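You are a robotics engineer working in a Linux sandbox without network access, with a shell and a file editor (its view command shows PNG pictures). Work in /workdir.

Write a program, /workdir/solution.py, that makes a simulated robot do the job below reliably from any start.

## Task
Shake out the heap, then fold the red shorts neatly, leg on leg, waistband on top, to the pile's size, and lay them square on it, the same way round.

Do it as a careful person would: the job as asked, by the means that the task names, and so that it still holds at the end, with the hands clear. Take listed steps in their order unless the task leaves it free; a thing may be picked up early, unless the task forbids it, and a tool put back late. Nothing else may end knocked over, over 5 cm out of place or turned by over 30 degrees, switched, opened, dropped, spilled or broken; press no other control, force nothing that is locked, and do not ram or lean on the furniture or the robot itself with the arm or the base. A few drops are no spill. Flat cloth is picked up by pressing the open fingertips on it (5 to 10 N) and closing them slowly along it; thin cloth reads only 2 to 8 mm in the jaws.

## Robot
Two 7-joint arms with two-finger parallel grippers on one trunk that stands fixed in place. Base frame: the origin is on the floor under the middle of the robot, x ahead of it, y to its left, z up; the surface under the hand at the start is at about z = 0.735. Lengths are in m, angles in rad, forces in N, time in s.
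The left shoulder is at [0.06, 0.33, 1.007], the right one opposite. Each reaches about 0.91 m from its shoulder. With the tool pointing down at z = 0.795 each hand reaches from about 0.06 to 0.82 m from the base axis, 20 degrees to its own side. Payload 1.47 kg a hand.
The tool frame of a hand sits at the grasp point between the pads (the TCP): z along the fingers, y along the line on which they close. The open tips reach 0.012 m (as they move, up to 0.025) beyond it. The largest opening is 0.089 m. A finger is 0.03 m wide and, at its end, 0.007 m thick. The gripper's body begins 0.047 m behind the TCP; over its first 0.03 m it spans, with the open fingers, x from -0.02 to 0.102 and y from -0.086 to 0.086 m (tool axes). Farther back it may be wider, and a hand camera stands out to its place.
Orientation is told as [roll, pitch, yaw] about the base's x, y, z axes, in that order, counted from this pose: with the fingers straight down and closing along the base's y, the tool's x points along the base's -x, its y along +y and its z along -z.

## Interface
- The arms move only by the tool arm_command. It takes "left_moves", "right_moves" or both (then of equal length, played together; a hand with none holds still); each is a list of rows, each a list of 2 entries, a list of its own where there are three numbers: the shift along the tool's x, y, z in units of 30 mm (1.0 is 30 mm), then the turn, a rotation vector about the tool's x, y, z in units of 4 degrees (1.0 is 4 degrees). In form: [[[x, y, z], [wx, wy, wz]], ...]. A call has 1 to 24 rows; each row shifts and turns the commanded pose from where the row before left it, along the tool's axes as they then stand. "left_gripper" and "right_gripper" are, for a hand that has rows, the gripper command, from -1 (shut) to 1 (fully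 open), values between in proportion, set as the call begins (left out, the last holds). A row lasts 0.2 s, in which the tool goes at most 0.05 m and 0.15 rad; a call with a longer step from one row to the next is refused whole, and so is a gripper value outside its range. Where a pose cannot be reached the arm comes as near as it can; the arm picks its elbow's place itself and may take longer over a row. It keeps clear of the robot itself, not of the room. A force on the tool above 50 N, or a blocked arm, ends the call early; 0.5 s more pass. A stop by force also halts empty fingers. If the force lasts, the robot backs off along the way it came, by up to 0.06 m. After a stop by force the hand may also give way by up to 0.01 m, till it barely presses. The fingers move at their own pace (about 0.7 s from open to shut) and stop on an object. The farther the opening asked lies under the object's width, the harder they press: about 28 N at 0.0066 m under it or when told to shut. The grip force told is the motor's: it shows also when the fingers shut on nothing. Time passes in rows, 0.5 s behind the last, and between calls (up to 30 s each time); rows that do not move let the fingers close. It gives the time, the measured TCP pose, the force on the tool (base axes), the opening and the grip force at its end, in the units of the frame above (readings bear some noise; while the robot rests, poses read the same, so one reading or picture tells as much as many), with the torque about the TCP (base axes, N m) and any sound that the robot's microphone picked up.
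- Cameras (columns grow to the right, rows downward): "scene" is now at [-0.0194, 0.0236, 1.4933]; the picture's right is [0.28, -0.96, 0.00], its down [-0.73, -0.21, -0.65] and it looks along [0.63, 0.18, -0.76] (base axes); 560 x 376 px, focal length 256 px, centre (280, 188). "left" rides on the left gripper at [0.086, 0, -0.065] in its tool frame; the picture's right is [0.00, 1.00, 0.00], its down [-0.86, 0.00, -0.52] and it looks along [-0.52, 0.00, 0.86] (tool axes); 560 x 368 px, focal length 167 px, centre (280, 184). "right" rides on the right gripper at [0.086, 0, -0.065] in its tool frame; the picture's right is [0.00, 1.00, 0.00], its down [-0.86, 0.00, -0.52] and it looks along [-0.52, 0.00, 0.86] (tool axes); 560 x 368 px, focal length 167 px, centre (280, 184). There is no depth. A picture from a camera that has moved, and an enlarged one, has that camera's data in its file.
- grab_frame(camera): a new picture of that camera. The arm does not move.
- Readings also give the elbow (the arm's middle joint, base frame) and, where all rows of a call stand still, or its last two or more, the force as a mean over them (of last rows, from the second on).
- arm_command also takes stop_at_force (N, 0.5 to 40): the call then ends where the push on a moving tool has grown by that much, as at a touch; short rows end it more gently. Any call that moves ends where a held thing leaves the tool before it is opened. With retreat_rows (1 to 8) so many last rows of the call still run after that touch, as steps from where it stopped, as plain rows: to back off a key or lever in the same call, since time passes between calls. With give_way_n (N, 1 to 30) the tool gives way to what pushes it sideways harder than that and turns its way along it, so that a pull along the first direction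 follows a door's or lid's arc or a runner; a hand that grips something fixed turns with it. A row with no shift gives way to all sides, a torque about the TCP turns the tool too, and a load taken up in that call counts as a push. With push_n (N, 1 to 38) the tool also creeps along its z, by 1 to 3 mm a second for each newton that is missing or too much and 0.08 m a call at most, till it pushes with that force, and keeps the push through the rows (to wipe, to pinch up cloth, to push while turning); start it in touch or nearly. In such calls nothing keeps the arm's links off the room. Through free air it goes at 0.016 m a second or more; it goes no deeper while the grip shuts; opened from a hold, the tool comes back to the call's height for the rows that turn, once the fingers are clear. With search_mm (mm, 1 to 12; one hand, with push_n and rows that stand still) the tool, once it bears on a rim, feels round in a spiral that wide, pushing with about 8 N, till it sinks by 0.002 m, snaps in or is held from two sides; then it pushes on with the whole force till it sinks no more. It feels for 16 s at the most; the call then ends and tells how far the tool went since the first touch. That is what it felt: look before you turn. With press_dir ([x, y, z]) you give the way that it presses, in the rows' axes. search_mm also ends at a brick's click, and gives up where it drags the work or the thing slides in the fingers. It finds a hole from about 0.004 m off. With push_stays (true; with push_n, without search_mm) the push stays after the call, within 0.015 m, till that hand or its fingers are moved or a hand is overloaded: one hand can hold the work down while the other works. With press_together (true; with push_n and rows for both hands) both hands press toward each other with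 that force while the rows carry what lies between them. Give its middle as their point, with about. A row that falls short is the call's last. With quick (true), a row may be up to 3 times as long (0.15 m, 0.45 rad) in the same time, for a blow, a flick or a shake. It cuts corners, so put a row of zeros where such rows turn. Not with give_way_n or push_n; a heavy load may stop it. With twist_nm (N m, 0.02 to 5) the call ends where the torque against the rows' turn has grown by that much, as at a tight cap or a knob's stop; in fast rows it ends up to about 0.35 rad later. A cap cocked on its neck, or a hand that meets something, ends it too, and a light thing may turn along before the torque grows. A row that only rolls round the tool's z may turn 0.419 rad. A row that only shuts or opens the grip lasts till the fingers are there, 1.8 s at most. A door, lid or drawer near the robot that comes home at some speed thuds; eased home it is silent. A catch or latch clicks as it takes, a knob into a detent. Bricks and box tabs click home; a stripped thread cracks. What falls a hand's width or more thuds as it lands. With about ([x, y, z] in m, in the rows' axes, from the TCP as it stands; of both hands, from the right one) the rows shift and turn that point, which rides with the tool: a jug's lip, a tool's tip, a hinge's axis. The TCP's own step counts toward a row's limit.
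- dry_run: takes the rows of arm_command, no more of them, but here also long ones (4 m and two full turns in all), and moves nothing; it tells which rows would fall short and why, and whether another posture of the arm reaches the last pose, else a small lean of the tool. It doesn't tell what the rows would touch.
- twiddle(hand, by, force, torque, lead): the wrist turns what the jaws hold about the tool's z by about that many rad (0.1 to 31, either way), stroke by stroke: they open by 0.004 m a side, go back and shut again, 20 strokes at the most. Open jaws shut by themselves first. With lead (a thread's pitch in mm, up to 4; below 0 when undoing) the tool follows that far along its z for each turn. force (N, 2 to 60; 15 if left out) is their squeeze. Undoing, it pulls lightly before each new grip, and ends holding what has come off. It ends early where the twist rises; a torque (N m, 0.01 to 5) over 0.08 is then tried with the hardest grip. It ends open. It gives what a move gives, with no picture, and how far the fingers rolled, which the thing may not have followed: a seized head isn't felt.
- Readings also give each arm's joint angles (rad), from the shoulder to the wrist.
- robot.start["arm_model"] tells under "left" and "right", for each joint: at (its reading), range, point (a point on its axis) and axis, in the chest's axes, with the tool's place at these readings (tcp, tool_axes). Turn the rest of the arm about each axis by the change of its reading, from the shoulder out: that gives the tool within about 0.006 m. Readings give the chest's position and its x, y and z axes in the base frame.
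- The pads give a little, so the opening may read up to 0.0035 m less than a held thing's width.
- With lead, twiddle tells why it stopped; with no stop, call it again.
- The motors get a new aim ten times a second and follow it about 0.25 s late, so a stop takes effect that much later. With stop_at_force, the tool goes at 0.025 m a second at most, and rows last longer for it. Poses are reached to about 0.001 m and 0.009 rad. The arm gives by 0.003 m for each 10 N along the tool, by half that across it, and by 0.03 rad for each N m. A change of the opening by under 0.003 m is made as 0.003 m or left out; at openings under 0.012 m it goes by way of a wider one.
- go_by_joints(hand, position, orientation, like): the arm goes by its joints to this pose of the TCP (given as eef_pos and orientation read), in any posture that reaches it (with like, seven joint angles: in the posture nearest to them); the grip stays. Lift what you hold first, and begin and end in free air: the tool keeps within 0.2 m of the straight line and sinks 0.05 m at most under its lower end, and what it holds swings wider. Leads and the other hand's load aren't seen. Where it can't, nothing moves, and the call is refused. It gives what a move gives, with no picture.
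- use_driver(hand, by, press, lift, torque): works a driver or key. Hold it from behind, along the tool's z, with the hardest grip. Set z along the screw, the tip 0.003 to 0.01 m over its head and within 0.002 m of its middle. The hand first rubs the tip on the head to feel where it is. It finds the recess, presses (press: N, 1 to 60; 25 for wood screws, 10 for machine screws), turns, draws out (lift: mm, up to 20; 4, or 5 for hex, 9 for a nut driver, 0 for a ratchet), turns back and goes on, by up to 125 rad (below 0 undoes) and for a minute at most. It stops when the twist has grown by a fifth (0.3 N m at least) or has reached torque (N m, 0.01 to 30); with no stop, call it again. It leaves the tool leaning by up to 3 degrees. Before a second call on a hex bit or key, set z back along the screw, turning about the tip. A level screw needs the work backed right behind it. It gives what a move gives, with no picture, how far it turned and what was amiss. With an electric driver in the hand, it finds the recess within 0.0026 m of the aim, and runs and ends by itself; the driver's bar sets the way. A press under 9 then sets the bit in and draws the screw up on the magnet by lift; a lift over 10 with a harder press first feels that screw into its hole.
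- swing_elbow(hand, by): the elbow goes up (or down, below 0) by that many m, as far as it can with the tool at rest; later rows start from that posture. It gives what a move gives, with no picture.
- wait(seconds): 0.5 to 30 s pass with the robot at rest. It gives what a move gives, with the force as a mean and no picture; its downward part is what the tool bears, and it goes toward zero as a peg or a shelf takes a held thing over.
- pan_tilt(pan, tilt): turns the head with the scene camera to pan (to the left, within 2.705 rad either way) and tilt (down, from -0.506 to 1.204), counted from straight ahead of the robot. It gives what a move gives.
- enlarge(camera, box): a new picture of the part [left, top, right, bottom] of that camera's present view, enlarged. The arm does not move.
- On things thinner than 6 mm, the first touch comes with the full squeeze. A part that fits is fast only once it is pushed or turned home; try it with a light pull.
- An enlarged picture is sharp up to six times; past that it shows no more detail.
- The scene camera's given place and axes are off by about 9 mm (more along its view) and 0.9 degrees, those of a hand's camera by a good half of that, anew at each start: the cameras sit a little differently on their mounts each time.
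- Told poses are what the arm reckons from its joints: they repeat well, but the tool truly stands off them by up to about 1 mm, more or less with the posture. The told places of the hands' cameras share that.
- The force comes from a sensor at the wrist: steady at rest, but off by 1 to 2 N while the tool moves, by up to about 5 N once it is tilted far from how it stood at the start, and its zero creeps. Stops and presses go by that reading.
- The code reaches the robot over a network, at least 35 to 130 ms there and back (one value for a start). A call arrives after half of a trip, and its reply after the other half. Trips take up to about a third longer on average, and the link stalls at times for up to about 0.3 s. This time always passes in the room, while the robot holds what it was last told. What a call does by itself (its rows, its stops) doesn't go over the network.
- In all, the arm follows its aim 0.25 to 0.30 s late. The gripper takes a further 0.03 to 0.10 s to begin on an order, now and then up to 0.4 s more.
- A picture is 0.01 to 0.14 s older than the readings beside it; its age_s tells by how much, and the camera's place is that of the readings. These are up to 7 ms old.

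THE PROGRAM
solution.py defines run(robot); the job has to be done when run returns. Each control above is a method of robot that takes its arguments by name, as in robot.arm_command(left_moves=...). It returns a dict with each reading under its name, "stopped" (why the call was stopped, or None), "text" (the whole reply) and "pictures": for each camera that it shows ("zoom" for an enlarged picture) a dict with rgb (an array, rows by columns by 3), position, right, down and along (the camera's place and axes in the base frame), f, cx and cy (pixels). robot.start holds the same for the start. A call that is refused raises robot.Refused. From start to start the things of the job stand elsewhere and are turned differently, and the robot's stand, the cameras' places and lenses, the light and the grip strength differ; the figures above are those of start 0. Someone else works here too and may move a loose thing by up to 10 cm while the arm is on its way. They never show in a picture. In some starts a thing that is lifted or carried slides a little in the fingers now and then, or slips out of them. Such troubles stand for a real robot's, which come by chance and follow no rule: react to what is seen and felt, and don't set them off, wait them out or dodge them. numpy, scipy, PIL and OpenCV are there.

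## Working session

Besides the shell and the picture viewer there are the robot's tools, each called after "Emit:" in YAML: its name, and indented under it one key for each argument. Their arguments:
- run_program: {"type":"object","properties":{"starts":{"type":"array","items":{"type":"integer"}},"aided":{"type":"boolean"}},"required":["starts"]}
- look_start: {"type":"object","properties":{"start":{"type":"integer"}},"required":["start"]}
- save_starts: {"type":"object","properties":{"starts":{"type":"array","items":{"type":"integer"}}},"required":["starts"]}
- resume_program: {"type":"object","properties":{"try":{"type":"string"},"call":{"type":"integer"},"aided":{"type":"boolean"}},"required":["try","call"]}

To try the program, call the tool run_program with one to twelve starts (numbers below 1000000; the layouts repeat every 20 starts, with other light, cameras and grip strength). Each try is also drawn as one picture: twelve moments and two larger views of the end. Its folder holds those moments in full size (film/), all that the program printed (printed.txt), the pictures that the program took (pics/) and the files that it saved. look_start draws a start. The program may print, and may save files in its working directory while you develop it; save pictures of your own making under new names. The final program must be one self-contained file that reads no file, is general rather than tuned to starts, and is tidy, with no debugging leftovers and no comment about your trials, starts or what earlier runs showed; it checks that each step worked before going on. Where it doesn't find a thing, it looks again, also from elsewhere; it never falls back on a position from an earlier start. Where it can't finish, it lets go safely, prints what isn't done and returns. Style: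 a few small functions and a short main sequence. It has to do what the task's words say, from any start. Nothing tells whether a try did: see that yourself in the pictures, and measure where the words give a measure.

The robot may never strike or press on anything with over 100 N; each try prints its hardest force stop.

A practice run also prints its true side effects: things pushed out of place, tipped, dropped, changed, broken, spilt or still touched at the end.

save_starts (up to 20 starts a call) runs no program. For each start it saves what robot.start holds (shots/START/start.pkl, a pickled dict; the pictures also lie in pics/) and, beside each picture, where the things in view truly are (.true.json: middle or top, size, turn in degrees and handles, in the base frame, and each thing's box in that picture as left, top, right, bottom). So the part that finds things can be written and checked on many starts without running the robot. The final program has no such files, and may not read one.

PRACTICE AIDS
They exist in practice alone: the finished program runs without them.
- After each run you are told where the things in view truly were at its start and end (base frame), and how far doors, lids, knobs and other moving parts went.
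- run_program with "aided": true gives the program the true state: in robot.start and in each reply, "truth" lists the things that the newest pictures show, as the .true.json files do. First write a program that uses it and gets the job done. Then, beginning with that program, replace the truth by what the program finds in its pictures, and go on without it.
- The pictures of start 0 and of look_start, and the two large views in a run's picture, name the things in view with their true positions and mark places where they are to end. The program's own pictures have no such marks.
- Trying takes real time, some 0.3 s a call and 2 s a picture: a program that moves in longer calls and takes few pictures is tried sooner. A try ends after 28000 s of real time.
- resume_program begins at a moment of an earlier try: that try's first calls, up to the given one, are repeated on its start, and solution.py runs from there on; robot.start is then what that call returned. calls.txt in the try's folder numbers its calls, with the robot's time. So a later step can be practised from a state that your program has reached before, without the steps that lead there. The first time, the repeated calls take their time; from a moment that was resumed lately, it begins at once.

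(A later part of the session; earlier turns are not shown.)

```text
width 0.7896000000000001
     truth {'top_z': 1.235, 'own_corners': [[0.526, 0.595, 1.201], [0.306, 0.581, 0.625], [0.257, 0.425, 0.704], [0.391, 0.637, 0.787]], 'lies_open': 0.22, 'neck': [0.317, 0.475, 0.763]}
#50 [ease] t=100.2 w=1124 l:[0.516, 0.604, 1.22] F=[0.6, 1.3, -2.4] op=0.0038 r:[0.515, -0.175, 1.22] F=[0.0, 0.0, -0.4] op=0.0 
#51 [shake] t=103.2 w=1155 l:[0.517, 0.604, 1.22] F=[0.5, 1.1, -2.3] op=0.0038 r:[0.515, -0.176, 1.22] F=[-0.1, 0.1, -0.5] op=0.0 
#52 [pic scene]
     truth {'top_z': 1.236, 'own_corners': [[0.529, 0.586, 1.201], [0.314, 0.588, 0.636], [0.254, 0.45, 0.704], [0.411, 0.646, 0.782]], 'lies_open': 0.22, 'neck': [0.318, 0.499, 0.759]}
#53 [lay] t=107.0 w=1199 l:[0.317, 0.61, 0.853] F=[0.6, 1.1, -2.4] op=0.0038 r:[0.346, -0.179, 0.88] F=[0.1, -0.2, -0.3] op=0.0 
     SHORT left 0.088 0.10 [0.182, -0.244, -1.274, 2.564, 0.555, 0.737, -2.016]
     SHORT right 0.128 0.13 [2.704, 1.143, -2.162, 3.035, 1.621, 1.03, -1.452]
#54 [zoom scene]
     truth {'top_z': 0.86, 'own_corners': [[0.324, 0.594, 0.826], [0.334, 0.69, 0.171], [0.297, 0.548, 0.203], [0.294, 0.69, 0.394]], 'lies_open': 0.12, 'neck': [0.21, 0.576, 0.318]}
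#55 [open] t=108.4 w=1218 l:[0.318, 0.61, 0.853] F=[0.5, 0.7, 0.0] op=0.0576 r:[0.345, -0.179, 0.88] F=[0.2, 0.2, -0.4] op=0.0579 
#56 [park] t=112.2 w=1227 l:[0.331, 0.62, 1.05] F=[-0.1, 0.3, -0.2] op=0.0576 r:[0.33, -0.551, 1.05] F=[0.1, 0.2, 0.3] op=0.0579 
#57 [zoom scene]
     truth {'top_z': 0.088, 'own_corners': [[0.721, 0.671, 0.022], [0.427, 0.641, 0.001], [0.311, 0.563, 0.001], [0.481, 0.725, 0.001]], 'lies_open': 0.27, 'neck': [0.309, 0.696, 0.002]}
Traceback (most recent call last):
  File "solution.py", line 263, in run
    look(g,'free')
    ~~~~^^^^^^^^^^
  File "solution.py", line 182, in look
    return blobs(m,0.005)[0]
           ~~~~~~~~~~~~~~^^^
IndexError: list index out of range

start 4: the program ran to its end; ended at 118 s after 57 calls; force stops 0; side effects: none; picture: runs/005_start4/film.png
truly, at the start (base frame, m): red football shorts middle [0.531, 0.019, 0.768], its own corners (two of the hem, then the upper outer ends) [[0.48, 0.029, 0.736], [0.485, -0.089, 0.736], [0.594, -0.103, 0.739], [0.621, 0.046, 0.738]], the middle of its top edge [0.55, -0.058, 0.736], 18% lying open; folded red shorts middle [0.609, -0.428, 0.759], turned -99.0 degrees
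truly, at the end (base frame, m): red football shorts middle [0.418, 0.094, 0.744], its own corners (two of the hem, then the upper outer ends) [[0.34, 0.435, 0.752], [0.35, -0.244, 0.749], [0.63, -0.024, 0.742], [0.607, 0.208, 0.746]], the middle of its top edge [0.538, 0.052, 0.738], 60% lying open; folded red shorts middle [0.609, -0.428, 0.759], turned -99.0 degrees; folded red shorts middle [0.605, -0.419, 0.743], turned -102.0 degrees
truly, parts that move: light switch rocker turns from -7 (shut) to 7 (open) degrees: 7 at the start, 7 to 7 on the way, 7 at the end
op=0.0036 r:[0.327, -0.238, 0.87] F=[0.8, 1.3, 0.9] op=0.0577 
#44 [over] t=89.5 w=973 l:[0.313, 0.423, 0.855] F=[0.1, -0.2, -0.3] op=0.0036 r:[0.604, -0.034, 0.773] F=[-0.3, 0.1, 0.1] op=0.0577 
#45 [press] t=91.1 w=991 l:[0.313, 0.423, 0.855] F=[0.2, -0.3, -0.2] op=0.0036 r:[0.604, -0.034, 0.759] F=[-0.4, -0.6, 3.7] op=0.0577 
#46 [close] t=92.3 w=1007 l:[0.313, 0.423, 0.855] F=[0.2, -0.3, -0.3] op=0.0036 r:[0.603, -0.032, 0.762] F=[-3.3, -0.2, 7.4] op=0.0296 
#47 [close] t=97.9 w=1075 l:[0.313, 0.423, 0.855] F=[0.2, -0.2, -0.2] op=0.0036 r:[0.603, -0.032, 0.762] F=[-3.4, -0.3, 7.2] op=0.0039 
#48 [lift] t=101.1 w=1109 l:[0.512, 0.34, 1.219] F=[0.4, -0.5, -1.2] op=0.0036 r:[0.51, -0.156, 1.216] F=[2.3, 2.6, -0.4] op=0.0036 
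#49 [stretch] t=105.7 w=1144 l:[0.51, 0.437, 1.219] F=[0.5, -3.1, -0.8] op=0.0036 r:[0.509, -0.251, 1.22] F=[1.9, 5.5, -0.6] op=0.0036 
width 0.6799
     truth {'top_z': 1.232, 'own_corners': [[0.52, 0.431, 1.218], [0.519, -0.242, 1.197], [0.504, -0.012, 0.82], [0.569, 0.19, 0.835]], 'lies_open': 0.19, 'neck': [0.484, 0.076, 0.845]}
#50 [ease] t=106.5 w=1152 l:[0.509, 0.428, 1.22] F=[0.0, -2.4, -1.3] op=0.0036 r:[0.511, -0.242, 1.22] F=[2.3, 4.4, -0.5] op=0.0036 
#51 [shake] t=108.8 w=1175 l:[0.51, 0.428, 1.22] F=[0.0, -2.5, -1.6] op=0.0036 r:[0.51, -0.242, 1.22] F=[2.2, 4.6, -0.3] op=0.0036 
#52 [pic scene]
     truth {'top_z': 1.233, 'own_corners': [[0.519, 0.422, 1.219], [0.52, -0.232, 1.197], [0.494, -0.018, 0.804], [0.564, 0.197, 0.817]], 'lies_open': 0.19, 'neck': [0.484, 0.069, 0.826]}
#53 [lay] t=112.5 w=1210 l:[0.312, 0.432, 0.854] F=[0.3, -2.4, -0.7] op=0.0036 r:[0.326, -0.248, 0.866] F=[0.9, 3.8, 0.6] op=0.0036 
     SHORT left 0.089 0.09 [0.119, -1.33, -1.393, 3.049, -1.019, 0.84, -0.642]
     SHORT right 0.107 0.12 [0.7, -1.52, -1.415, 3.163, -1.358, 0.901, -0.106]
#54 [zoom scene]
     truth {'top_z': 0.862, 'own_corners': [[0.32, 0.428, 0.848], [0.329, -0.246, 0.839], [0.63, -0.025, 0.742], [0.607, 0.208, 0.746]], 'lies_open': 0.54, 'neck': [0.538, 0.052, 0.738]}
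#55 [open] t=113.8 w=1221 l:[0.312, 0.433, 0.855] F=[0.4, -0.4, -0.2] op=0.0577 r:[0.327, -0.249, 0.866] F=[0.8, 1.5, 0.9] op=0.058 
#56 [park] t=117.6 w=1226 l:[0.33, 0.619, 1.051] F=[0.2, 0.2, 0.4] op=0.0577 r:[0.329, -0.55, 1.051] F=[0.0, -0.1, 0.2] op=0.058 
#57 [zoom scene]
     truth {'top_z': 0.778, 'own_corners': [[0.34, 0.435, 0.752], [0.35, -0.244, 0.749], [0.63, -0.024, 0.742], [0.607, 0.208, 0.746]], 'lies_open': 0.6, 'neck': [0.538, 0.052, 0.738]}

start 5: the program ran to its end; ended at 132 s after 66 calls; force stops 0; side effects: none; picture: runs/005_start5/film.png
truly, at the start (base frame, m): red football shorts middle [0.581, 0.069, 0.768], its own corners (two of the hem, then the upper outer ends) [[0.53, 0.079, 0.736], [0.535, -0.039, 0.736], [0.644, -0.053, 0.739], [0.671, 0.097, 0.738]], the middle of its top edge [0.6, -0.008, 0.736], 18% lying open; folded red shorts middle [0.607, -0.381, 0.759], turned -93.0 degrees; folded red shorts middle [0.599, -0.379, 0.743], turned -95.0 degrees
truly, at the end (base frame, m): red football shorts middle [0.404, -0.266, 0.755], its own corners (two of the hem, then the upper outer ends) [[0.575, -0.293, 0.78], [0.472, -0.305, 0.829], [0.525, -0.232, 0.792], [0.538, -0.173, 0.743]], the middle of its top edge [0.492, -0.267, 0.79], 20% lying open; folded red shorts middle [0.607, -0.381, 0.759], turned -93.0 degrees
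#53 [over] t=108.5 w=698 l:[0.314, 0.488, 0.884] F=[-0.2, -0.1, 0.8] op=0.0 r:[0.565, -0.178, 0.783] F=[2.3, 0.8, 12.3] op=0.0601 
     SHORT right 0.009 0.01 [2.313, -1.389, -1.63, 1.911, -1.429, 1.449, -0.113]
#54 [press] t=110.2 w=741 l:[0.314, 0.488, 0.884] F=[-0.1, -0.1, 0.7] op=0.0 r:[0.564, -0.178, 0.785] F=[1.5, 1.4, 7.6] op=0.0592 
#55 [close] t=111.8 w=778 l:[0.314, 0.488, 0.884] F=[0.3, -0.3, 0.8] op=0.0 r:[0.564, -0.178, 0.79] F=[1.7, 0.1, 10.0] op=0.0272 
#56 [close] t=113.2 w=814 l:[0.314, 0.488, 0.884] F=[0.3, -0.3, 0.8] op=0.0 r:[0.563, -0.179, 0.79] F=[1.0, -1.1, 7.6] op=0.0069 
#57 [lift] t=116.0 w=862 l:[0.474, 0.472, 1.22] F=[0.0, -0.2, 0.8] op=0.0 r:[0.473, -0.199, 1.215] F=[0.4, -0.1, -2.8] op=0.006 
#58 [stretch] t=120.4 w=911 l:[0.472, 0.566, 1.219] F=[-0.2, -0.5, 0.7] op=0.0 r:[0.473, -0.291, 1.22] F=[0.4, -0.1, -2.6] op=0.006 
width 0.8499
     truth {'top_z': 1.233, 'own_corners': [[0.517, -0.331, 0.844], [0.559, -0.318, 0.985], [0.56, -0.251, 0.938], [0.522, -0.201, 0.876]], 'lies_open': 0.12, 'neck': [0.529, -0.274, 0.957]}
#59 [ease] t=121.3 w=920 l:[0.472, 0.558, 1.22] F=[0.2, -0.1, 0.4] op=0.0 r:[0.472, -0.283, 1.219] F=[0.4, -0.1, -2.4] op=0.006 
#60 [shake] t=123.6 w=948 l:[0.472, 0.558, 1.22] F=[-0.1, 0.1, 0.6] op=0.0 r:[0.472, -0.282, 1.22] F=[0.4, 0.0, -2.6] op=0.006 
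#61 [pic scene]
     truth {'top_z': 1.233, 'own_corners': [[0.516, -0.307, 0.84], [0.556, -0.31, 0.983], [0.553, -0.236, 0.936], [0.522, -0.185, 0.877]], 'lies_open': 0.11, 'neck': [0.531, -0.261, 0.956]}
#62 [lay] t=127.4 w=997 l:[0.283, 0.562, 0.852] F=[-0.3, -0.2, 0.5] op=0.0 r:[0.312, -0.288, 0.882] F=[0.6, -0.2, -0.2] op=0.006 
     SHORT left 0.088 0.10 [0.108, -0.909, -1.393, 2.763, -0.457, 0.719, -1.286]
     SHORT right 0.131 0.14 [0.466, -2.018, -1.508, 3.161, -1.309, 1.401, -0.288]
#63 [zoom scene]
     truth {'top_z': 0.888, 'own_corners': [[0.58, -0.293, 0.777], [0.517, -0.318, 0.824], [0.555, -0.233, 0.782], [0.545, -0.177, 0.738]], 'lies_open': 0.18, 'neck': [0.513, -0.271, 0.792]}
#64 [open] t=128.7 w=1015 l:[0.283, 0.562, 0.852] F=[-0.1, -0.5, 0.9] op=0.058 r:[0.312, -0.288, 0.882] F=[0.2, 0.1, -0.3] op=0.0575 
#65 [park] t=132.3 w=1033 l:[0.33, 0.62, 1.05] F=[0.2, -0.3, 0.4] op=0.058 r:[0.33, -0.55, 1.05] F=[0.0, 0.2, -0.3] op=0.0575 
#66 [zoom scene]
     truth {'top_z': 0.839, 'own_corners': [[0.575, -0.293, 0.78], [0.472, -0.305, 0.829], [0.525, -0.232, 0.792], [0.538, -0.173, 0.743]], 'lies_open': 0.2, 'neck': [0.492, -0.267, 0.79]}

start 6: the program crashed; ended at 159 s after 85 calls; force stops 2, the hardest at 62 N; side effects: shorts on the floor; picture: runs/005_start6/film.png
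truly, at the start (base frame, m): red football shorts middle [0.581, 0.219, 0.768], its own corners (two of the hem, then the upper outer ends) [[0.53, 0.229, 0.736], [0.535, 0.111, 0.736], [0.644, 0.097, 0.739], [0.671, 0.247, 0.738]], the middle of its top edge [0.6, 0.142, 0.736], 18% lying open; folded red shorts middle [0.581, -0.174, 0.759], turned -74.0 degrees; folded red shorts middle [0.572, -0.167, 0.743], turned -76.0 degrees
truly, at the end (base frame, m): red football shorts middle [0.248, 0.15, 0.029], its own corners (two of the hem, then the upper outer ends) [[0.11, 0.197, 0.083], [0.384, 0.032, 0.001], [0.148, 0.056, 0.101], [0.083, 0.134, 0.062]], the middle of its top edge [0.191, 0.064, 0.054], 34% lying open
34.1 w=519 l:[0.22, 0.489, 0.79] F=[0.8, -0.4, 1.2] op=0.0 r:[0.55, 0.246, 0.79] F=[3.5, 2.4, 11.3] op=0.0299 
#75 [close] t=135.7 w=565 l:[0.22, 0.489, 0.79] F=[0.8, -0.4, 1.3] op=0.0 r:[0.548, 0.244, 0.792] F=[0.6, 2.9, 10.1] op=0.0068 
#76 [lift] t=139.7 w=623 l:[0.464, 0.537, 1.218] F=[1.0, -1.1, 2.6] op=0.0 r:[0.467, 0.181, 1.213] F=[0.0, 1.3, -1.4] op=0.0051 
     SHORT right 0.009 0.02 [0.101, 0.016, 0.806, 1.808, -0.267, 0.36, 0.298]
#77 [stretch] t=145.1 w=683 l:[0.466, 0.629, 1.221] F=[1.0, -1.1, 2.7] op=0.0 r:[0.465, 0.08, 1.22] F=[-0.2, 1.2, -1.6] op=0.0051 
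width 0.5407000000000001
     truth {'top_z': 1.235, 'own_corners': [[0.428, 0.118, 0.917], [0.4, 0.12, 1.012], [0.569, 0.083, 0.909], [0.524, 0.179, 0.924]], 'lies_open': 0.12, 'neck': [0.523, 0.065, 0.967]}
#78 [ease] t=145.8 w=691 l:[0.465, 0.621, 1.219] F=[1.1, -1.1, 3.0] op=0.0 r:[0.465, 0.089, 1.22] F=[0.0, 1.6, -1.2] op=0.0051 
#79 [shake] t=148.2 w=719 l:[0.465, 0.62, 1.22] F=[1.3, -1.2, 2.6] op=0.0 r:[0.465, 0.089, 1.22] F=[0.1, 1.1, -1.4] op=0.0051 
#80 [pic scene]
     truth {'top_z': 1.233, 'own_corners': [[0.422, 0.111, 0.912], [0.395, 0.128, 1.013], [0.562, 0.101, 0.901], [0.498, 0.188, 0.916]], 'lies_open': 0.12, 'neck': [0.522, 0.076, 0.961]}
#81 [lay] t=152.4 w=786 l:[0.218, 0.624, 0.79] F=[0.8, -0.6, 1.4] op=0.0 r:[0.219, 0.083, 0.789] F=[0.4, 0.8, 0.2] op=0.0048 
#82 [zoom scene]
     truth {'top_z': 0.805, 'own_corners': [[0.425, 0.105, 0.736], [0.241, 0.044, 0.588], [0.551, 0.105, 0.742], [0.483, 0.193, 0.739]], 'lies_open': 0.24, 'neck': [0.485, 0.075, 0.742]}
#83 [open] t=153.7 w=808 l:[0.218, 0.623, 0.79] F=[0.8, -0.5, 1.4] op=0.0575 r:[0.219, 0.084, 0.79] F=[0.3, 0.8, 0.4] op=0.0581 
#84 [park] t=158.6 w=860 l:[0.329, 0.621, 1.05] F=[0.1, -0.1, 0.0] op=0.0575 r:[0.33, -0.549, 1.052] F=[0.1, -0.1, 0.1] op=0.0581 
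#85 [zoom scene]
     truth {'top_z': 0.101, 'own_corners': [[0.11, 0.197, 0.083], [0.384, 0.032, 0.001], [0.148, 0.056, 0.101], [0.083, 0.134, 0.062]], 'lies_open': 0.34, 'neck': [0.191, 0.064, 0.054]}
Traceback (most recent call last):
  File "solution.py", line 263, in run
    look(g,'free')
    ~~~~^^^^^^^^^^
  File "solution.py", line 182, in look
    return blobs(m,0.005)[0]
           ~~~~~~~~~~~~~~^^^
IndexError: list index out of range

start 7: the program crashed; ended at 116 s after 57 calls; force stops 0; side effects: shorts on the floor; picture: runs/005_start7/film.png
truly, at the start (base frame, m): red football shorts middle [0.431, 0.019, 0.768], its own corners (two of the hem, then the upper outer ends) [[0.38, 0.029, 0.736], [0.385, -0.089, 0.736], [0.494, -0.103, 0.739], [0.521, 0.046, 0.738]], the middle of its top edge [0.45, -0.058, 0.736], 18% lying open; folded red shorts middle [0.463, -0.397, 0.759], turned -99.0 degrees; folded red shorts middle [0.458, -0.388, 0.743], turned -101.0 degrees
truly, at the end (base frame, m): red football shorts middle [0.324, 0.69, 0.028], its own corners (two of the hem, then the upper outer ends) [[0.294, 0.73, 0.001], [0.236, 0.563, 0.001], [0.321, 0.755, 0.051], [0.276, 0.747, 0.045]], the middle of its top edge [0.442, 0.705, 0.05], 25% lying open; folded red shorts middle [0.463, -0.397, 0.759], turned -99.0 degrees; folded red shorts middle [0.458, -0.388, 0.743], turned -101.0 degrees
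truly, parts that move: light switch rocker turns from -7 (shut) to 7 (open) degrees: 7 at the start, 7 to 7 on the way, 7 at the end
e] t=95.7 w=954 l:[0.569, 0.507, 0.764] F=[-1.8, -0.5, 7.7] op=0.0036 r:[0.315, -0.221, 0.916] F=[0.0, -0.5, 0.0] op=0.0007 
#48 [lift] t=100.1 w=1003 l:[0.375, 0.5, 1.216] F=[-0.6, -0.4, -1.8] op=0.0024 r:[0.376, -0.234, 1.22] F=[0.2, -0.1, -0.1] op=0.0007 
#49 [stretch] t=104.6 w=1038 l:[0.376, 0.595, 1.22] F=[-0.8, -0.5, -1.5] op=0.0024 r:[0.375, -0.33, 1.22] F=[0.1, -0.2, -0.1] op=0.0007 
width 0.9171
     truth {'top_z': 1.227, 'own_corners': [[0.403, 0.701, 0.858], [0.314, 0.535, 0.736], [0.347, 0.519, 0.901], [0.387, 0.571, 1.064]], 'lies_open': 0.13, 'neck': [0.36, 0.508, 0.893]}
#50 [ease] t=105.4 w=1042 l:[0.375, 0.586, 1.22] F=[-1.1, -0.3, -1.8] op=0.0024 r:[0.375, -0.321, 1.22] F=[0.0, -0.4, -0.1] op=0.0007 
#51 [shake] t=107.8 w=1061 l:[0.375, 0.586, 1.221] F=[-0.7, -0.5, -1.9] op=0.0024 r:[0.375, -0.32, 1.221] F=[0.1, -0.1, -0.3] op=0.0007 
#52 [pic scene]
     truth {'top_z': 1.228, 'own_corners': [[0.403, 0.684, 0.852], [0.299, 0.571, 0.714], [0.334, 0.512, 0.902], [0.383, 0.559, 1.065]], 'lies_open': 0.13, 'neck': [0.349, 0.498, 0.894]}
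#53 [lay] t=111.4 w=1097 l:[0.269, 0.591, 0.858] F=[-1.0, -0.3, -1.8] op=0.0024 r:[0.289, -0.327, 0.88] F=[-0.2, -0.5, -0.1] op=0.0007 
     SHORT left 0.084 0.10 [0.093, -0.831, -1.388, 2.686, -0.323, 0.757, -1.426]
     SHORT right 0.113 0.14 [0.185, -2.019, -1.473, 3.161, -1.122, 1.475, -0.527]
#54 [zoom scene]
     truth {'top_z': 0.849, 'own_corners': [[0.121, 0.579, 0.516], [0.147, 0.541, 0.361], [0.321, 0.594, 0.533], [0.33, 0.562, 0.694]], 'lies_open': 0.13, 'neck': [0.308, 0.607, 0.505]}
#55 [open] t=112.7 w=1114 l:[0.269, 0.591, 0.858] F=[-0.5, -0.4, 0.6] op=0.0576 r:[0.289, -0.327, 0.88] F=[0.0, -0.4, -0.1] op=0.0581 
#56 [park] t=116.2 w=1127 l:[0.33, 0.62, 1.05] F=[-0.7, 0.1, 0.4] op=0.0576 r:[0.33, -0.55, 1.05] F=[0.3, -0.4, 0.3] op=0.0581 
#57 [zoom scene]
     truth {'top_z': 0.094, 'own_corners': [[0.294, 0.73, 0.001], [0.236, 0.563, 0.001], [0.321, 0.755, 0.051], [0.276, 0.747, 0.045]], 'lies_open': 0.25, 'neck': [0.442, 0.705, 0.05]}
Traceback (most recent call last):
  File "solution.py", line 263, in run
    look(g,'free')
    ~~~~^^^^^^^^^^
  File "solution.py", line 182, in look
    return blobs(m,0.005)[0]
           ~~~~~~~~~~~~~~^^^
IndexError: list index out of range

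start 8: the program crashed; ended at 119 s after 57 calls; force stops 0; side effects: shorts on the floor; picture: runs/005_start8/film.png
truly, at the start (base frame, m): red football shorts middle [0.529, 0.151, 0.768], its own corners (two of the hem, then the upper outer ends) [[0.58, 0.141, 0.736], [0.575, 0.259, 0.736], [0.466, 0.273, 0.739], [0.439, 0.124, 0.738]], the middle of its top edge [0.51, 0.228, 0.736], 18% lying open; folded red shorts middle [0.591, -0.164, 0.759], turned -86.0 degrees; folded red shorts middle [0.584, -0.163, 0.743], turned -89.0 degrees
truly, at the end (base frame, m): red football shorts middle [0.26, 0.698, 0.03], its own corners (two of the hem, then the upper outer ends) [[0.212, 0.872, 0.019], [0.236, 0.717, 0.001], [0.329, 0.693, 0.001], [0.203, 0.623, 0.001]], the middle of its top edge [0.315, 0.596, 0.003], 22% lying open
truly, parts that move: light switch rocker turns from -7 (shut) to 7 (open) degrees: 7 at the start, 7 to 7 on the way, 7 at the end
0.2, -0.2] op=0.0288 
#47 [close] t=85.2 w=942 l:[0.251, 0.688, 0.789] F=[-0.2, -0.2, -2.3] op=0.004 r:[0.48, 0.176, 0.858] F=[0.3, 0.0, -0.1] op=0.0 
#48 [lift] t=86.0 w=950 l:[0.251, 0.689, 0.823] F=[-0.4, 0.1, -1.9] op=0.004 r:[0.48, 0.174, 0.87] F=[-0.6, -0.1, 0.3] op=0.0 
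     SHORT left 0.481 0.50 [0.386, -1.276, -1.618, 2.334, -0.923, 1.079, -1.115]
     SHORT right 0.362 0.70 [0.534, 1.403, 1.656, 0.696, 1.578, -1.363, -3.06]
#49 [stretch] t=105.6 w=1134 l:[0.508, 0.7, 1.221] F=[-0.3, 0.2, -2.3] op=0.004 r:[0.509, -0.005, 1.22] F=[0.0, -0.1, -1.3] op=0.0 
width 0.6970999999999999
     truth {'top_z': 1.234, 'own_corners': [[0.52, 0.692, 1.221], [0.497, 0.748, 0.549], [0.446, 0.742, 0.581], [0.632, 0.723, 0.767]], 'lies_open': 0.09, 'neck': [0.477, 0.792, 0.695]}
#50 [ease] t=106.5 w=1142 l:[0.511, 0.692, 1.22] F=[-0.1, 0.7, -2.1] op=0.004 r:[0.51, 0.004, 1.219] F=[-0.3, 0.2, -1.3] op=0.0 
#51 [shake] t=108.9 w=1164 l:[0.51, 0.691, 1.22] F=[-0.2, 0.5, -2.2] op=0.004 r:[0.51, 0.004, 1.22] F=[0.1, 0.3, -1.2] op=0.0 
#52 [pic scene]
     truth {'top_z': 1.234, 'own_corners': [[0.522, 0.683, 1.22], [0.515, 0.75, 0.548], [0.458, 0.739, 0.579], [0.644, 0.714, 0.769]], 'lies_open': 0.1, 'neck': [0.492, 0.787, 0.693]}
#53 [lay] t=112.9 w=1204 l:[0.249, 0.697, 0.79] F=[-0.5, 0.4, -2.5] op=0.004 r:[0.249, -0.002, 0.791] F=[-0.6, 0.0, -0.6] op=0.0 
#54 [zoom scene]
     truth {'top_z': 0.796, 'own_corners': [[0.259, 0.691, 0.784], [0.213, 0.766, 0.102], [0.276, 0.611, 0.132], [0.185, 0.698, 0.319]], 'lies_open': 0.13, 'neck': [0.191, 0.569, 0.254]}
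#55 [open] t=114.2 w=1221 l:[0.249, 0.698, 0.79] F=[-0.2, 0.0, -0.5] op=0.0577 r:[0.249, -0.002, 0.791] F=[0.0, 0.5, -0.6] op=0.058 
#56 [park] t=118.8 w=1232 l:[0.33, 0.62, 1.05] F=[-0.1, 0.2, -0.2] op=0.0577 r:[0.332, -0.55, 1.049] F=[0.1, 0.1, 0.4] op=0.058 
#57 [zoom scene]
     truth {'top_z': 0.096, 'own_corners': [[0.212, 0.872, 0.019], [0.236, 0.717, 0.001], [0.329, 0.693, 0.001], [0.203, 0.623, 0.001]], 'lies_open': 0.22, 'neck': [0.315, 0.596, 0.003]}
Traceback (most recent call last):
  File "solution.py", line 263, in run
    look(g,'free')
    ~~~~^^^^^^^^^^
  File "solution.py", line 182, in look
    return blobs(m,0.005)[0]
           ~~~~~~~~~~~~~~^^^
IndexError: list index out of range

start 9: the program ran to its end; ended at 179 s after 80 calls; force stops 1, the hardest at 50 N; side effects: none; picture: runs/005_start9/film.png
truly, at the start (base frame, m): red football shorts middle [0.529, 0.151, 0.768], its own corners (two of the hem, then the upper outer ends) [[0.58, 0.141, 0.736], [0.575, 0.259, 0.736], [0.466, 0.273, 0.739], [0.439, 0.124, 0.738]], the middle of its top edge [0.51, 0.228, 0.736], 18% lying open; folded red shorts middle [0.498, -0.283, 0.759], turned -92.0 degrees; folded red shorts middle [0.489, -0.282, 0.743], turned -94.0 degrees
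truly, at the end (base frame, m): red football shorts middle [0.529, 0.151, 0.768], its own corners (two of the hem, then the upper outer ends) [[0.58, 0.141, 0.736], [0.575, 0.259, 0.736], [0.466, 0.273, 0.739], [0.439, 0.124, 0.738]], the middle of its top edge [0.51, 0.228, 0.736], 18% lying open; folded red shorts middle [0.498, -0.283, 0.759], turned -92.0 degrees
16, 0.79] F=[0.4, -1.3, -0.3] op=0.0584 
#67 [over] t=141.3 w=360 l:[0.22, 0.569, 0.791] F=[-0.1, 0.2, -0.2] op=0.0 r:[0.477, 0.07, 0.869] F=[0.3, -0.3, 0.1] op=0.0584 
     SHORT right 0.101 0.07 [-2.238, -1.323, 1.967, 0.41, -2.005, -1.599, 2.482]
#68 [press] t=142.9 w=372 l:[0.22, 0.569, 0.791] F=[0.0, 0.2, -0.2] op=0.0 r:[0.477, 0.07, 0.855] F=[0.0, 0.0, -0.1] op=0.0584 
#69 [close] t=144.2 w=389 l:[0.22, 0.569, 0.791] F=[-0.1, 0.2, -0.2] op=0.0 r:[0.477, 0.071, 0.852] F=[-0.1, 0.0, 0.0] op=0.0291 
#70 [close] t=145.2 w=402 l:[0.22, 0.569, 0.791] F=[0.0, 0.2, -0.2] op=0.0 r:[0.477, 0.07, 0.852] F=[0.2, -0.3, -0.1] op=0.0 
#71 [lift] t=147.0 w=415 l:[0.22, 0.568, 0.858] F=[-0.2, 0.2, -0.3] op=0.0 r:[0.475, 0.07, 0.884] F=[0.3, -0.2, 0.0] op=0.0 
     SHORT left 0.422 0.50 [0.03, -1.63, -1.396, 2.712, -1.047, 1.384, -0.908]
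     SHORT right 0.356 1.02 [-2.22, -1.297, 1.946, 0.435, -2.002, -1.614, 2.463]
#72 [stretch] t=164.2 w=465 l:[0.417, 0.576, 1.22] F=[-0.2, 0.5, -0.4] op=0.0 r:[0.417, -0.128, 1.22] F=[-0.2, -2.7, -1.5] op=0.0 
width 0.6959
     truth {'top_z': 0.855, 'own_corners': [[0.58, 0.141, 0.736], [0.575, 0.259, 0.736], [0.466, 0.273, 0.739], [0.439, 0.124, 0.738]], 'lies_open': 0.18, 'neck': [0.51, 0.228, 0.736]}
#73 [ease] t=165.0 w=469 l:[0.417, 0.568, 1.22] F=[-0.1, 0.4, -0.4] op=0.0 r:[0.418, -0.118, 1.219] F=[0.1, -2.7, -1.7] op=0.0 
#74 [shake] t=167.2 w=475 l:[0.417, 0.568, 1.221] F=[-0.1, 0.3, -0.3] op=0.0 r:[0.418, -0.118, 1.22] F=[-0.1, -2.6, -2.0] op=0.0 
#75 [pic scene]
     truth {'top_z': 0.855, 'own_corners': [[0.58, 0.141, 0.736], [0.575, 0.259, 0.736], [0.466, 0.273, 0.739], [0.439, 0.124, 0.738]], 'lies_open': 0.18, 'neck': [0.51, 0.228, 0.736]}
#76 [lay] t=172.5 w=492 l:[0.22, 0.571, 0.788] F=[0.3, 0.2, -0.1] op=0.0 r:[0.219, -0.122, 0.79] F=[0.5, -1.5, -0.1] op=0.0 
#77 [zoom scene]
     truth {'top_z': 0.855, 'own_corners': [[0.58, 0.141, 0.736], [0.575, 0.259, 0.736], [0.466, 0.273, 0.739], [0.439, 0.124, 0.738]], 'lies_open': 0.18, 'neck': [0.51, 0.228, 0.736]}
#78 [open] t=174.1 w=496 l:[0.22, 0.571, 0.789] F=[0.2, 0.1, -0.1] op=0.0579 r:[0.219, -0.122, 0.79] F=[0.7, -1.5, -0.3] op=0.0579 
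#79 [park] t=178.4 w=501 l:[0.33, 0.621, 1.05] F=[-0.1, -0.2, -0.1] op=0.0579 r:[0.33, -0.549, 1.051] F=[0.1, -0.3, 0.3] op=0.0584 
#80 [zoom scene]
     truth {'top_z': 0.855, 'own_corners': [[0.58, 0.141, 0.736], [0.575, 0.259, 0.736], [0.466, 0.273, 0.739], [0.439, 0.124, 0.738]], 'lies_open': 0.18, 'neck': [0.51, 0.228, 0.736]}

start 10: the program crashed; ended at 175 s after 80 calls; force stops 1, the hardest at 50 N; side effects: shorts on the floor; picture: runs/005_start10/film.png
truly, at the start (base frame, m): red football shorts middle [0.581, 0.019, 0.768], its own corners (two of the hem, then the upper outer ends) [[0.53, 0.029, 0.736], [0.535, -0.089, 0.736], [0.644, -0.103, 0.739], [0.671, 0.047, 0.738]], the middle of its top edge [0.6, -0.058, 0.736], 18% lying open; folded red shorts middle [0.664, -0.326, 0.759], turned -97.0 degrees; folded red shorts middle [0.657, -0.319, 0.743], turned -99.0 degrees
truly, at the end (base frame, m): red football shorts middle [0.348, 0.006, 0.028], its own corners (two of the hem, then the upper outer ends) [[0.281, 0.074, 0.078], [0.155, -0.005, 0.106], [0.441, -0.147, 0.018], [0.565, -0.068, 0.015]], the middle of its top edge [0.501, -0.003, 0.002], 31% lying open
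74] F=[-0.3, -0.6, 5.2] op=0.0585 
#69 [close] t=148.0 w=801 l:[0.221, 0.484, 0.79] F=[0.0, -0.1, -0.2] op=0.0 r:[0.428, 0.1, 0.774] F=[-0.2, 1.4, 7.3] op=0.0296 
#70 [close] t=149.9 w=844 l:[0.221, 0.484, 0.79] F=[0.0, 0.0, -0.3] op=0.0 r:[0.427, 0.099, 0.776] F=[-0.2, 1.2, 8.2] op=0.0125 
#71 [lift] t=153.9 w=927 l:[0.467, 0.385, 1.218] F=[0.2, 0.2, -0.5] op=0.0 r:[0.47, -0.002, 1.216] F=[1.6, -1.1, -1.9] op=0.0109 
#72 [stretch] t=159.2 w=1016 l:[0.469, 0.478, 1.22] F=[0.1, -0.1, -0.4] op=0.0 r:[0.467, -0.097, 1.22] F=[1.4, -1.1, -1.9] op=0.0105 
width 0.567
     truth {'top_z': 1.217, 'own_corners': [[0.421, -0.087, 0.853], [0.463, -0.064, 0.815], [0.444, -0.129, 1.143], [0.392, -0.101, 1.176]], 'lies_open': 0.1, 'neck': [0.475, -0.147, 1.154]}
#73 [ease] t=160.1 w=1031 l:[0.467, 0.468, 1.221] F=[0.1, 0.3, -0.1] op=0.0 r:[0.468, -0.089, 1.221] F=[1.3, -1.3, -1.8] op=0.0105 
#74 [shake] t=162.3 w=1065 l:[0.467, 0.469, 1.22] F=[0.2, 0.2, -0.5] op=0.0 r:[0.468, -0.089, 1.22] F=[1.6, -1.2, -2.0] op=0.0109 
#75 [pic scene]
     truth {'top_z': 1.217, 'own_corners': [[0.411, -0.081, 0.851], [0.457, -0.064, 0.814], [0.446, -0.121, 1.142], [0.394, -0.093, 1.176]], 'lies_open': 0.1, 'neck': [0.476, -0.138, 1.154]}
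#76 [lay] t=168.1 w=1148 l:[0.22, 0.475, 0.79] F=[0.0, 0.1, -0.2] op=0.0 r:[0.222, -0.094, 0.79] F=[1.6, -0.4, 0.0] op=0.0109 
#77 [zoom scene]
     truth {'top_z': 0.788, 'own_corners': [[0.431, -0.078, 0.736], [0.551, -0.059, 0.737], [0.193, -0.141, 0.713], [0.143, -0.1, 0.754]], 'lies_open': 0.24, 'neck': [0.225, -0.155, 0.728]}
#78 [open] t=170.6 w=1181 l:[0.219, 0.474, 0.79] F=[0.1, 0.1, -0.4] op=0.0577 r:[0.222, -0.094, 0.79] F=[1.1, -0.3, 0.5] op=0.0581 
#79 [park] t=174.8 w=1213 l:[0.332, 0.62, 1.049] F=[-0.2, 0.0, -0.4] op=0.0577 r:[0.328, -0.551, 1.05] F=[-0.2, 0.1, -0.1] op=0.0581 
#80 [zoom scene]
     truth {'top_z': 0.109, 'own_corners': [[0.281, 0.074, 0.078], [0.154, -0.005, 0.106], [0.441, -0.147, 0.018], [0.565, -0.068, 0.015]], 'lies_open': 0.31, 'neck': [0.501, -0.003, 0.002]}
Traceback (most recent call last):
  File "solution.py", line 263, in run
    look(g,'free')
    ~~~~^^^^^^^^^^
  File "solution.py", line 182, in look
    return blobs(m,0.005)[0]
           ~~~~~~~~~~~~~~^^^
IndexError: list index out of range

start 12: the program ran to its end; ended at 128 s after 57 calls; force stops 0; side effects: none; picture: runs/005_start12/film.png
truly, at the start (base frame, m): red football shorts middle [0.529, 0.051, 0.768], its own corners (two of the hem, then the upper outer ends) [[0.58, 0.042, 0.736], [0.575, 0.159, 0.736], [0.466, 0.173, 0.739], [0.439, 0.024, 0.738]], the middle of its top edge [0.51, 0.128, 0.736], 18% lying open; folded red shorts middle [0.592, -0.368, 0.759], turned -70.0 degrees; folded red shorts middle [0.58, -0.358, 0.743], turned -73.0 degrees
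truly, at the end (base frame, m): red football shorts middle [0.495, 0.428, 0.749], its own corners (two of the hem, then the upper outer ends) [[0.281, 0.439, 0.657], [0.349, 0.371, 0.739], [0.379, 0.459, 0.738], [0.591, 0.427, 0.795]], the middle of its top edge [0.52, 0.48, 0.737], 31% lying open; folded red shorts middle [0.592, -0.368, 0.759], turned -70.0 degrees; folded red shorts middle [0.58, -0.358, 0.743], turned -73.0 degrees
truly, parts that move: light switch rocker turns from -7 (shut) to 7 (open) degrees: 7 at the start, 7 to 7 on the way, 7 at the end
.4, 0.4, 0.9] op=0.058 
#44 [over] t=90.4 w=961 l:[0.28, 0.488, 0.823] F=[-0.1, -0.5, -0.9] op=0.0039 r:[0.467, 0.121, 0.865] F=[0.0, 0.2, 0.2] op=0.058 
     SHORT right 0.098 0.11 [3.06, -1.251, -1.618, 1.559, -1.271, 1.475, -0.068]
#45 [press] t=92.1 w=976 l:[0.28, 0.488, 0.823] F=[0.0, -0.4, -0.9] op=0.0039 r:[0.468, 0.122, 0.85] F=[0.0, 0.3, 0.1] op=0.058 
#46 [close] t=93.1 w=985 l:[0.28, 0.488, 0.823] F=[-0.1, -0.5, -0.9] op=0.0039 r:[0.467, 0.122, 0.85] F=[0.1, 0.2, 0.1] op=0.0291 
#47 [close] t=94.2 w=994 l:[0.28, 0.488, 0.823] F=[-0.1, -0.5, -1.0] op=0.0039 r:[0.467, 0.122, 0.849] F=[0.0, 0.2, 0.2] op=0.0 
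#48 [lift] t=95.2 w=1003 l:[0.281, 0.488, 0.856] F=[0.0, -0.8, -1.3] op=0.0039 r:[0.47, 0.121, 0.872] F=[0.1, 0.1, 0.1] op=0.0 
     SHORT left 0.451 0.45 [-0.312, -0.771, -0.812, 3.012, 0.019, 0.656, -1.484]
     SHORT right 0.374 1.16 [3.058, -1.306, -1.55, 1.546, -1.328, 1.539, -0.054]
#49 [stretch] t=113.2 w=1163 l:[0.51, 0.445, 1.22] F=[-0.8, -0.3, -2.9] op=0.0039 r:[0.51, -0.105, 1.22] F=[-2.2, 1.1, 1.1] op=0.0 
width 0.5421
     truth {'top_z': 1.239, 'own_corners': [[0.526, 0.428, 1.199], [0.301, 0.391, 0.612], [0.261, 0.464, 0.654], [0.519, 0.432, 0.761]], 'lies_open': 0.2, 'neck': [0.338, 0.496, 0.736]}
#50 [ease] t=114.1 w=1168 l:[0.511, 0.437, 1.22] F=[-0.7, -0.3, -2.9] op=0.0039 r:[0.511, -0.096, 1.22] F=[-2.1, 1.0, 1.3] op=0.0 
#51 [shake] t=116.5 w=1185 l:[0.51, 0.436, 1.22] F=[-0.5, -0.3, -3.0] op=0.0039 r:[0.509, -0.096, 1.221] F=[-2.3, 0.8, 1.1] op=0.0 
#52 [pic scene]
     truth {'top_z': 1.239, 'own_corners': [[0.526, 0.419, 1.2], [0.297, 0.384, 0.62], [0.266, 0.46, 0.658], [0.538, 0.436, 0.764]], 'lies_open': 0.21, 'neck': [0.356, 0.498, 0.736]}
#53 [lay] t=121.9 w=1234 l:[0.249, 0.441, 0.791] F=[0.8, -0.1, -0.5] op=0.0039 r:[0.251, -0.102, 0.79] F=[-0.9, 0.2, 0.5] op=0.0 
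#54 [zoom scene]
     truth {'top_z': 0.804, 'own_corners': [[0.255, 0.43, 0.76], [0.348, 0.371, 0.737], [0.379, 0.458, 0.736], [0.587, 0.427, 0.795]], 'lies_open': 0.31, 'neck': [0.52, 0.48, 0.737]}
#55 [open] t=123.6 w=1247 l:[0.25, 0.442, 0.791] F=[0.1, -0.2, -0.4] op=0.0572 r:[0.251, -0.101, 0.79] F=[-1.1, 0.4, 0.6] op=0.058 
#56 [park] t=128.0 w=1264 l:[0.33, 0.62, 1.05] F=[-0.2, -0.1, -0.2] op=0.0577 r:[0.33, -0.548, 1.05] F=[0.2, 0.4, 0.1] op=0.058 
#57 [zoom scene]
     truth {'top_z': 0.803, 'own_corners': [[0.281, 0.439, 0.657], [0.349, 0.371, 0.739], [0.379, 0.459, 0.738], [0.591, 0.427, 0.795]], 'lies_open': 0.31, 'neck': [0.52, 0.48, 0.737]}
```

```bash
cd /workdir; for s in 0 1 2 3 4 5 6 7 8 9 10 12; do echo "== $s"; grep -E "^calib|^table|LENGTH|^width" runs/005_start$s/printed.txt | tr '\n' '|' | sed 's/  */ /g' | cut -c1-420; echo; grep -B1 -E "SHORT" runs/005_start$s/printed.txt | head -2 | cut -c1-250;  grep -E "stopped" runs/005_start$s/printed.txt | grep -v "as much as" | head -2 | cut -c1-280; done
```

```text
== 0
calib [-0.0114 0.0024 -0.0008 0.0087 -0.0008 0.0186] [ 0. -2.6 -15.4 99.3 -4.7 -1.2 6.7 0.6 22.8 104.5 -0.4 -4.4]|table 0.3275 0.715 -0.09250000000000003|LENGTH 0.4519819305631095 [0.47916667 0.18166667] [-0.13529507 0.99080535]|LENGTH 0.5903842153022085 [0.45261905 0.04404762] [0.23942798 0.97091413]|width 0.603|width 0.7064999999999999|

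== 1
calib [-0.0026 -0.0012 0.0038 -0.0147 0.1001 0.0268] [-5.800e+00 -1.074e+02 -1.620e+01 -1.000e-01 2.730e+01 2.900e+00|table 0.19 0.5725 -0.10750000000000004|LENGTH 0.5981577969064684 [ 0.3944 -0.0687] [0.41351385 0.91049783]|LENGTH 0.5958679132156722 [ 0.3944 -0.0687] [0.41319701 0.91064166]|LENGTH 0.5699389024272691 [ 0.4925 -0.02625] [-0.19975218 0.97984645]|LENGTH 0.19124363751217688 [ 0.47833333 -0.02583333] [-0.

#36 [over] t=70.4 w=180 l:[0.396, 0.048, 0.872] F=[0.0, 0.1, -0.3] op=0.0579 r:[0.402, -0.053, 0.759] F=[-1.0, -1.6, 6.2] op=0.0 
     SHORT left 0.139 0.08 [0.394, 0.023, 0.307, 2.314, -0.019, 0.792, 0.365]
#65 [ease] t=120.2 w=551 l:[0.428, 0.261, 1.224] F=[-1.3, 2.3, 1.2] op=0.0 r:[0.392, 0.241, 1.199] F=[-0.5, 0.8, -0.8] op=0.0 stopped in row 11 (right hand): the arm was blocked (hand on the other arm); the commanded pose is now the mea
== 2
calib [-0.005 -0.0023 0.007 -0.0107 0.0846 0.0046] [-9.200e+00 -1.065e+02 -1.440e+01 1.000e-01 2.500e+01 1.500e+00|table 0.1475 0.7125 -0.0024999999999999467|LENGTH 0.5981677628391554 [0.39325 0.0745 ] [-0.0468997 0.9988996]|LENGTH 0.5976175160729824 [0.3937931 0.07448276] [-0.0500827 0.99874507]|LENGTH 0.5475677280533938 [0.29354167 0.11895833] [0.08378983 0.99648345]|LENGTH 0.5512469677209005 [0.29295455 0.11909091

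#36 [over] t=70.0 w=291 l:[0.375, 0.22, 0.874] F=[-1.0, -0.8, 0.8] op=0.0573 r:[0.394, 0.093, 0.76] F=[2.1, -1.0, 1.8] op=0.0 stopped in row 15 (left hand): the force on the tool passed its limit at 50 N (the readings are from after the
     SHORT left 0.163 0.03 [1.702, -1.101, -1.216, 2.573, -1.052, 1.358, 1.206]
#36 [over] t=70.0 w=291 l:[0.375, 0.22, 0.874] F=[-1.0, -0.8, 0.8] op=0.0573 r:[0.394, 0.093, 0.76] F=[2.1, -1.0, 1.8] op=0.0 stopped in row 15 (left hand): the force on the tool passed its limit at 50 N (the readings are from after the
== 3
calib [-0.022 0.0234 0.013 -0.0106 0.0014 -0.004 ] [ 1.500e+00 -1.400e+00 -8.800e+00 1.003e+02 -2.600e+00 -1.000e-01|table 0.285 0.6125 -0.1349999999999999|LENGTH 0.4458728434206326 [0.50975 0.129 ] [-0.30045145 0.95379711]|LENGTH 0.6397374549294964 [ 0.59954545 -0.05590909] [0.10794283 0.9941571 ]|width 0.6619|width 0.7896000000000001|

#40 [lay] t=84.3 w=936 l:[0.254, 0.545, 0.791] F=[0.9, -4.5, -0.2] op=0.0038 r:[0.285, -0.115, 0.822] F=[0.2, 5.5, -1.1] op=0.0045 
     SHORT right 0.044 0.05 [3.065, 0.962, -1.82, 3.04, 1.876, 0.668, -1.189]
== 4
calib [-0.0059 -0.0012 0. 0.011 -0.0073 -0.02 ] [ 0.4 -5. -12.1 100.1 -5.2 -2.3 7.6 0.4 24.7 105.3 -0.4 -1.4]|table 0.28 0.5625 -0.25749999999999995|LENGTH 0.45350035480201734 [0.45604167 0.01395833] [-0.27263556 0.96211738]|LENGTH 0.6315681704103149 [ 0.46073529 -0.16352941] [0.14625974 0.98924622]|width 0.6617999999999999|width 0.6799|

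#40 [lay] t=84.6 w=911 l:[0.313, 0.422, 0.854] F=[0.2, -4.1, -0.4] op=0.0036 r:[0.327, -0.238, 0.87] F=[0.2, 5.9, 0.1] op=0.0029 
     SHORT left 0.090 0.10 [0.138, -1.491, -1.461, 3.061, -1.161, 0.963, -0.538]
== 5
calib [-0.0032 -0.0015 0.0063 -0.0165 0.0932 0.0146] [ -13.8 -105.1 -18.4 -0.3 21.6 3. -40.8 1.1 13.7 4.3|table 0.2425 0.56 -0.21250000000000002|LENGTH 0.581399359568036 [ 0.48178571 -0.06607143] [-0.02292321 0.99973723]|LENGTH 0.5840713419016514 [ 0.48 -0.06830882] [-0.01683371 0.9998583 ]|LENGTH 0.5874951681243382 [ 0.47875 -0.06854167] [0.00355626 0.99999368]|width 0.6989|width 0.8499|

#49 [lay] t=104.8 w=645 l:[0.314, 0.487, 0.884] F=[0.0, -0.1, 0.4] op=0.0 r:[0.319, -0.211, 0.89] F=[0.5, -0.2, -0.6] op=0.0024 
     SHORT left 0.133 0.15 [0.04, -1.058, -1.196, 2.93, -0.483, 0.71, -1.063]
== 6
calib [-0.0058 -0.001 0.0061 -0.0058 0.0936 0.0083] [ -12.8 -106.9 -20.2 0.4 21.3 1.4 -41.5 1.2 11.7 2.7|table 0.235 0.7025 0.0050000000000000044|LENGTH 0.5886728932693293 [0.47921053 0.07164474] [-0.0282999 0.99959948]|LENGTH 0.5913078519289207 [0.47974359 0.07160256] [-0.03660445 0.99932983]|LENGTH 0.5421361555099523 [0.3825 0.11416667] [0.13889436 0.9903072 ]|LENGTH 0.16082839457011314 [0.38225 0.114 ] [0.15952806

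#36 [over] t=68.3 w=219 l:[0.462, 0.199, 0.872] F=[-0.4, 2.4, -0.2] op=0.0581 r:[0.481, 0.088, 0.759] F=[0.4, -3.2, 4.2] op=0.0 
     SHORT left 0.147 0.02 [0.766, -0.035, -0.45, 2.379, -0.023, 0.773, 0.36]
#50 [shake] t=93.2 w=302 l:[0.402, 0.144, 0.856] F=[0.0, -1.4, -0.4] op=0.0 r:[0.481, 0.089, 0.759] F=[-0.9, 0.6, 1.7] op=0.0 stopped in row 2 (left hand): the force on the tool passed its limit at 62 N (the readings are from after the 
#52 [lay] t=95.6 w=312 l:[0.362, 0.272, 0.76] F=[-1.1, 0.6, 3.6] op=0.0 r:[0.482, 0.089, 0.759] F=[-0.8, 0.4, 1.0] op=0.0 stopped in row 6 (left hand): the force on the tool passed its limit at 50 N (the readings are from after the 
== 7
calib [-0.03 -0.0022 0.0007 0.015 0.0103 -0.0272] [ -1.9 -5.2 -13.5 76.9 110.2 -134.8 -53. 79.5 22. 85.5|table 0.145 0.5675 -0.21749999999999992|LENGTH 0.47109700935393567 [0.27416667 0.03916667] [-0.04169266 0.99913048]|LENGTH 0.6144877004868257 [ 0.39840909 -0.10318182] [0.08520992 0.99636302]|width 0.7043999999999999|width 0.9171|

#40 [lay] t=85.5 w=850 l:[0.296, 0.484, 0.892] F=[-0.9, -0.1, 0.8] op=0.0024 r:[0.315, -0.22, 0.916] F=[-0.2, -0.4, 0.1] op=0.0007 
     SHORT left 0.128 0.15 [-0.222, -0.927, -0.913, 2.971, -0.065, 0.74, -1.379]
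== 8
calib [-0.0123 -0.0016 0.0038 0.0013 -0.0092 -0.0026] [ 0. -4.4 -18.9 97.4 -6.3 -1.4 6.6 0.4 16.6 101.7 -0. -2.4]|table 0.28 0.72 -0.0024999999999999467|LENGTH 0.44973587404859083 [0.4675 0.2265625] [-0.22904734 0.97341528]|LENGTH 0.6364646847694518 [0.60340909 0.05931818] [-0.19883051 0.98003389]|width 0.6843|width 0.6970999999999999|

#44 [over] t=81.7 w=905 l:[0.251, 0.689, 0.789] F=[-0.3, 0.3, -2.1] op=0.004 r:[0.479, 0.173, 0.871] F=[0.1, -0.1, -0.4] op=0.058 
     SHORT right 0.143 0.14 [0.529, 1.401, 1.665, 0.702, 1.578, -1.372, -3.067]
== 9
calib [-5.300e-03 6.000e-04 4.200e-03 1.000e-04 1.174e-01 1.040e-02] [ -9.1 -109.1 -19. 1. 26.5 1. -42.5 1.3 17.9 1.8|table 0.1875 0.6625 -0.12499999999999989|LENGTH 0.5738934167998043 [0.38788462 0.02442308] [0.43293564 0.90142483]|LENGTH 0.5767438159483758 [0.38892857 0.02446429] [0.4195499 0.90773227]|LENGTH 0.5745728964788154 [0.39135417 0.02635417] [0.38961966 0.92097585]|LENGTH 0.5734877321464648 [0.39086957 0.

#54 [over] t=111.8 w=277 l:[0.394, 0.142, 0.872] F=[0.1, -0.1, -0.1] op=0.0579 r:[0.398, 0.043, 0.759] F=[0.1, -1.1, 3.4] op=0.0 
     SHORT left 0.139 0.07 [2.077, -1.199, -1.321, 2.409, -1.159, 1.445, 1.038]
#44 [close] t=86.6 w=213 l:[0.4, 0.043, 0.759] F=[-0.5, 0.1, 0.8] op=0.0 r:[0.33, -0.551, 1.049] F=[0.2, -0.2, -0.3] op=0.0573 stopped in row 1 (left hand): the force on the tool passed its limit at 50 N (the readings are from after the 
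== 10
calib [-0.0046 -0.0063 0.0057 -0.0185 0.1082 -0.002 ] [ -4. -109.8 -11.6 0.6 32.5 1. -25.5 1.8 21.6 1.9|table 0.2375 0.52 -0.14|LENGTH 0.5819831026820962 [ 0.48217105 -0.10342105] [-0.02315614 0.99973186]|LENGTH 0.5833160305321473 [ 0.48053191 -0.10356383] [-0.01046173 0.99994527]|LENGTH 0.4749333772025979 [0.29192308 0.01653846] [0.30040392 0.95381208]|LENGTH 0.47693547666645775 [0.28598214 0.01419643] [0.38507141 0

#54 [over] t=117.0 w=639 l:[0.324, 0.151, 0.875] F=[-0.9, 0.7, 0.2] op=0.0581 r:[0.295, 0.03, 0.756] F=[0.9, -0.6, -0.1] op=0.0 stopped in row 13 (left hand): the force on the tool passed its limit at 50 N (the readings are from after the
     SHORT left 0.159 0.12 [0.281, -0.421, 0.339, 2.719, 0.157, 0.806, 0.202]
#54 [over] t=117.0 w=639 l:[0.324, 0.151, 0.875] F=[-0.9, 0.7, 0.2] op=0.0581 r:[0.295, 0.03, 0.756] F=[0.9, -0.6, -0.1] op=0.0 stopped in row 13 (left hand): the force on the tool passed its limit at 50 N (the readings are from after the
== 12
calib [-0.021 0.0352 0.0071 -0.0036 0.0025 -0.0158] [ 1.5 -1.3 -8.8 96.4 -2.2 -0.4 9.5 2.5 -1.6 -0.5 1.4 -2.1]|table 0.28 0.61 -0.18000000000000005|LENGTH 0.43836924219201323 [0.49475 0.1115 ] [-0.2932704 0.95602954]|LENGTH 0.6109512637634976 [ 0.49704545 -0.06590909] [-0.06555295 0.99784909]|width 0.6358|width 0.5421|

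#40 [lay] t=84.8 w=893 l:[0.28, 0.486, 0.822] F=[0.5, -4.2, -0.8] op=0.0039 r:[0.311, -0.148, 0.852] F=[-1.0, 4.8, 0.2] op=0.0047 
     SHORT left 0.044 0.05 [-0.201, -0.658, -0.946, 3.04, 0.058, 0.506, -1.58]
```

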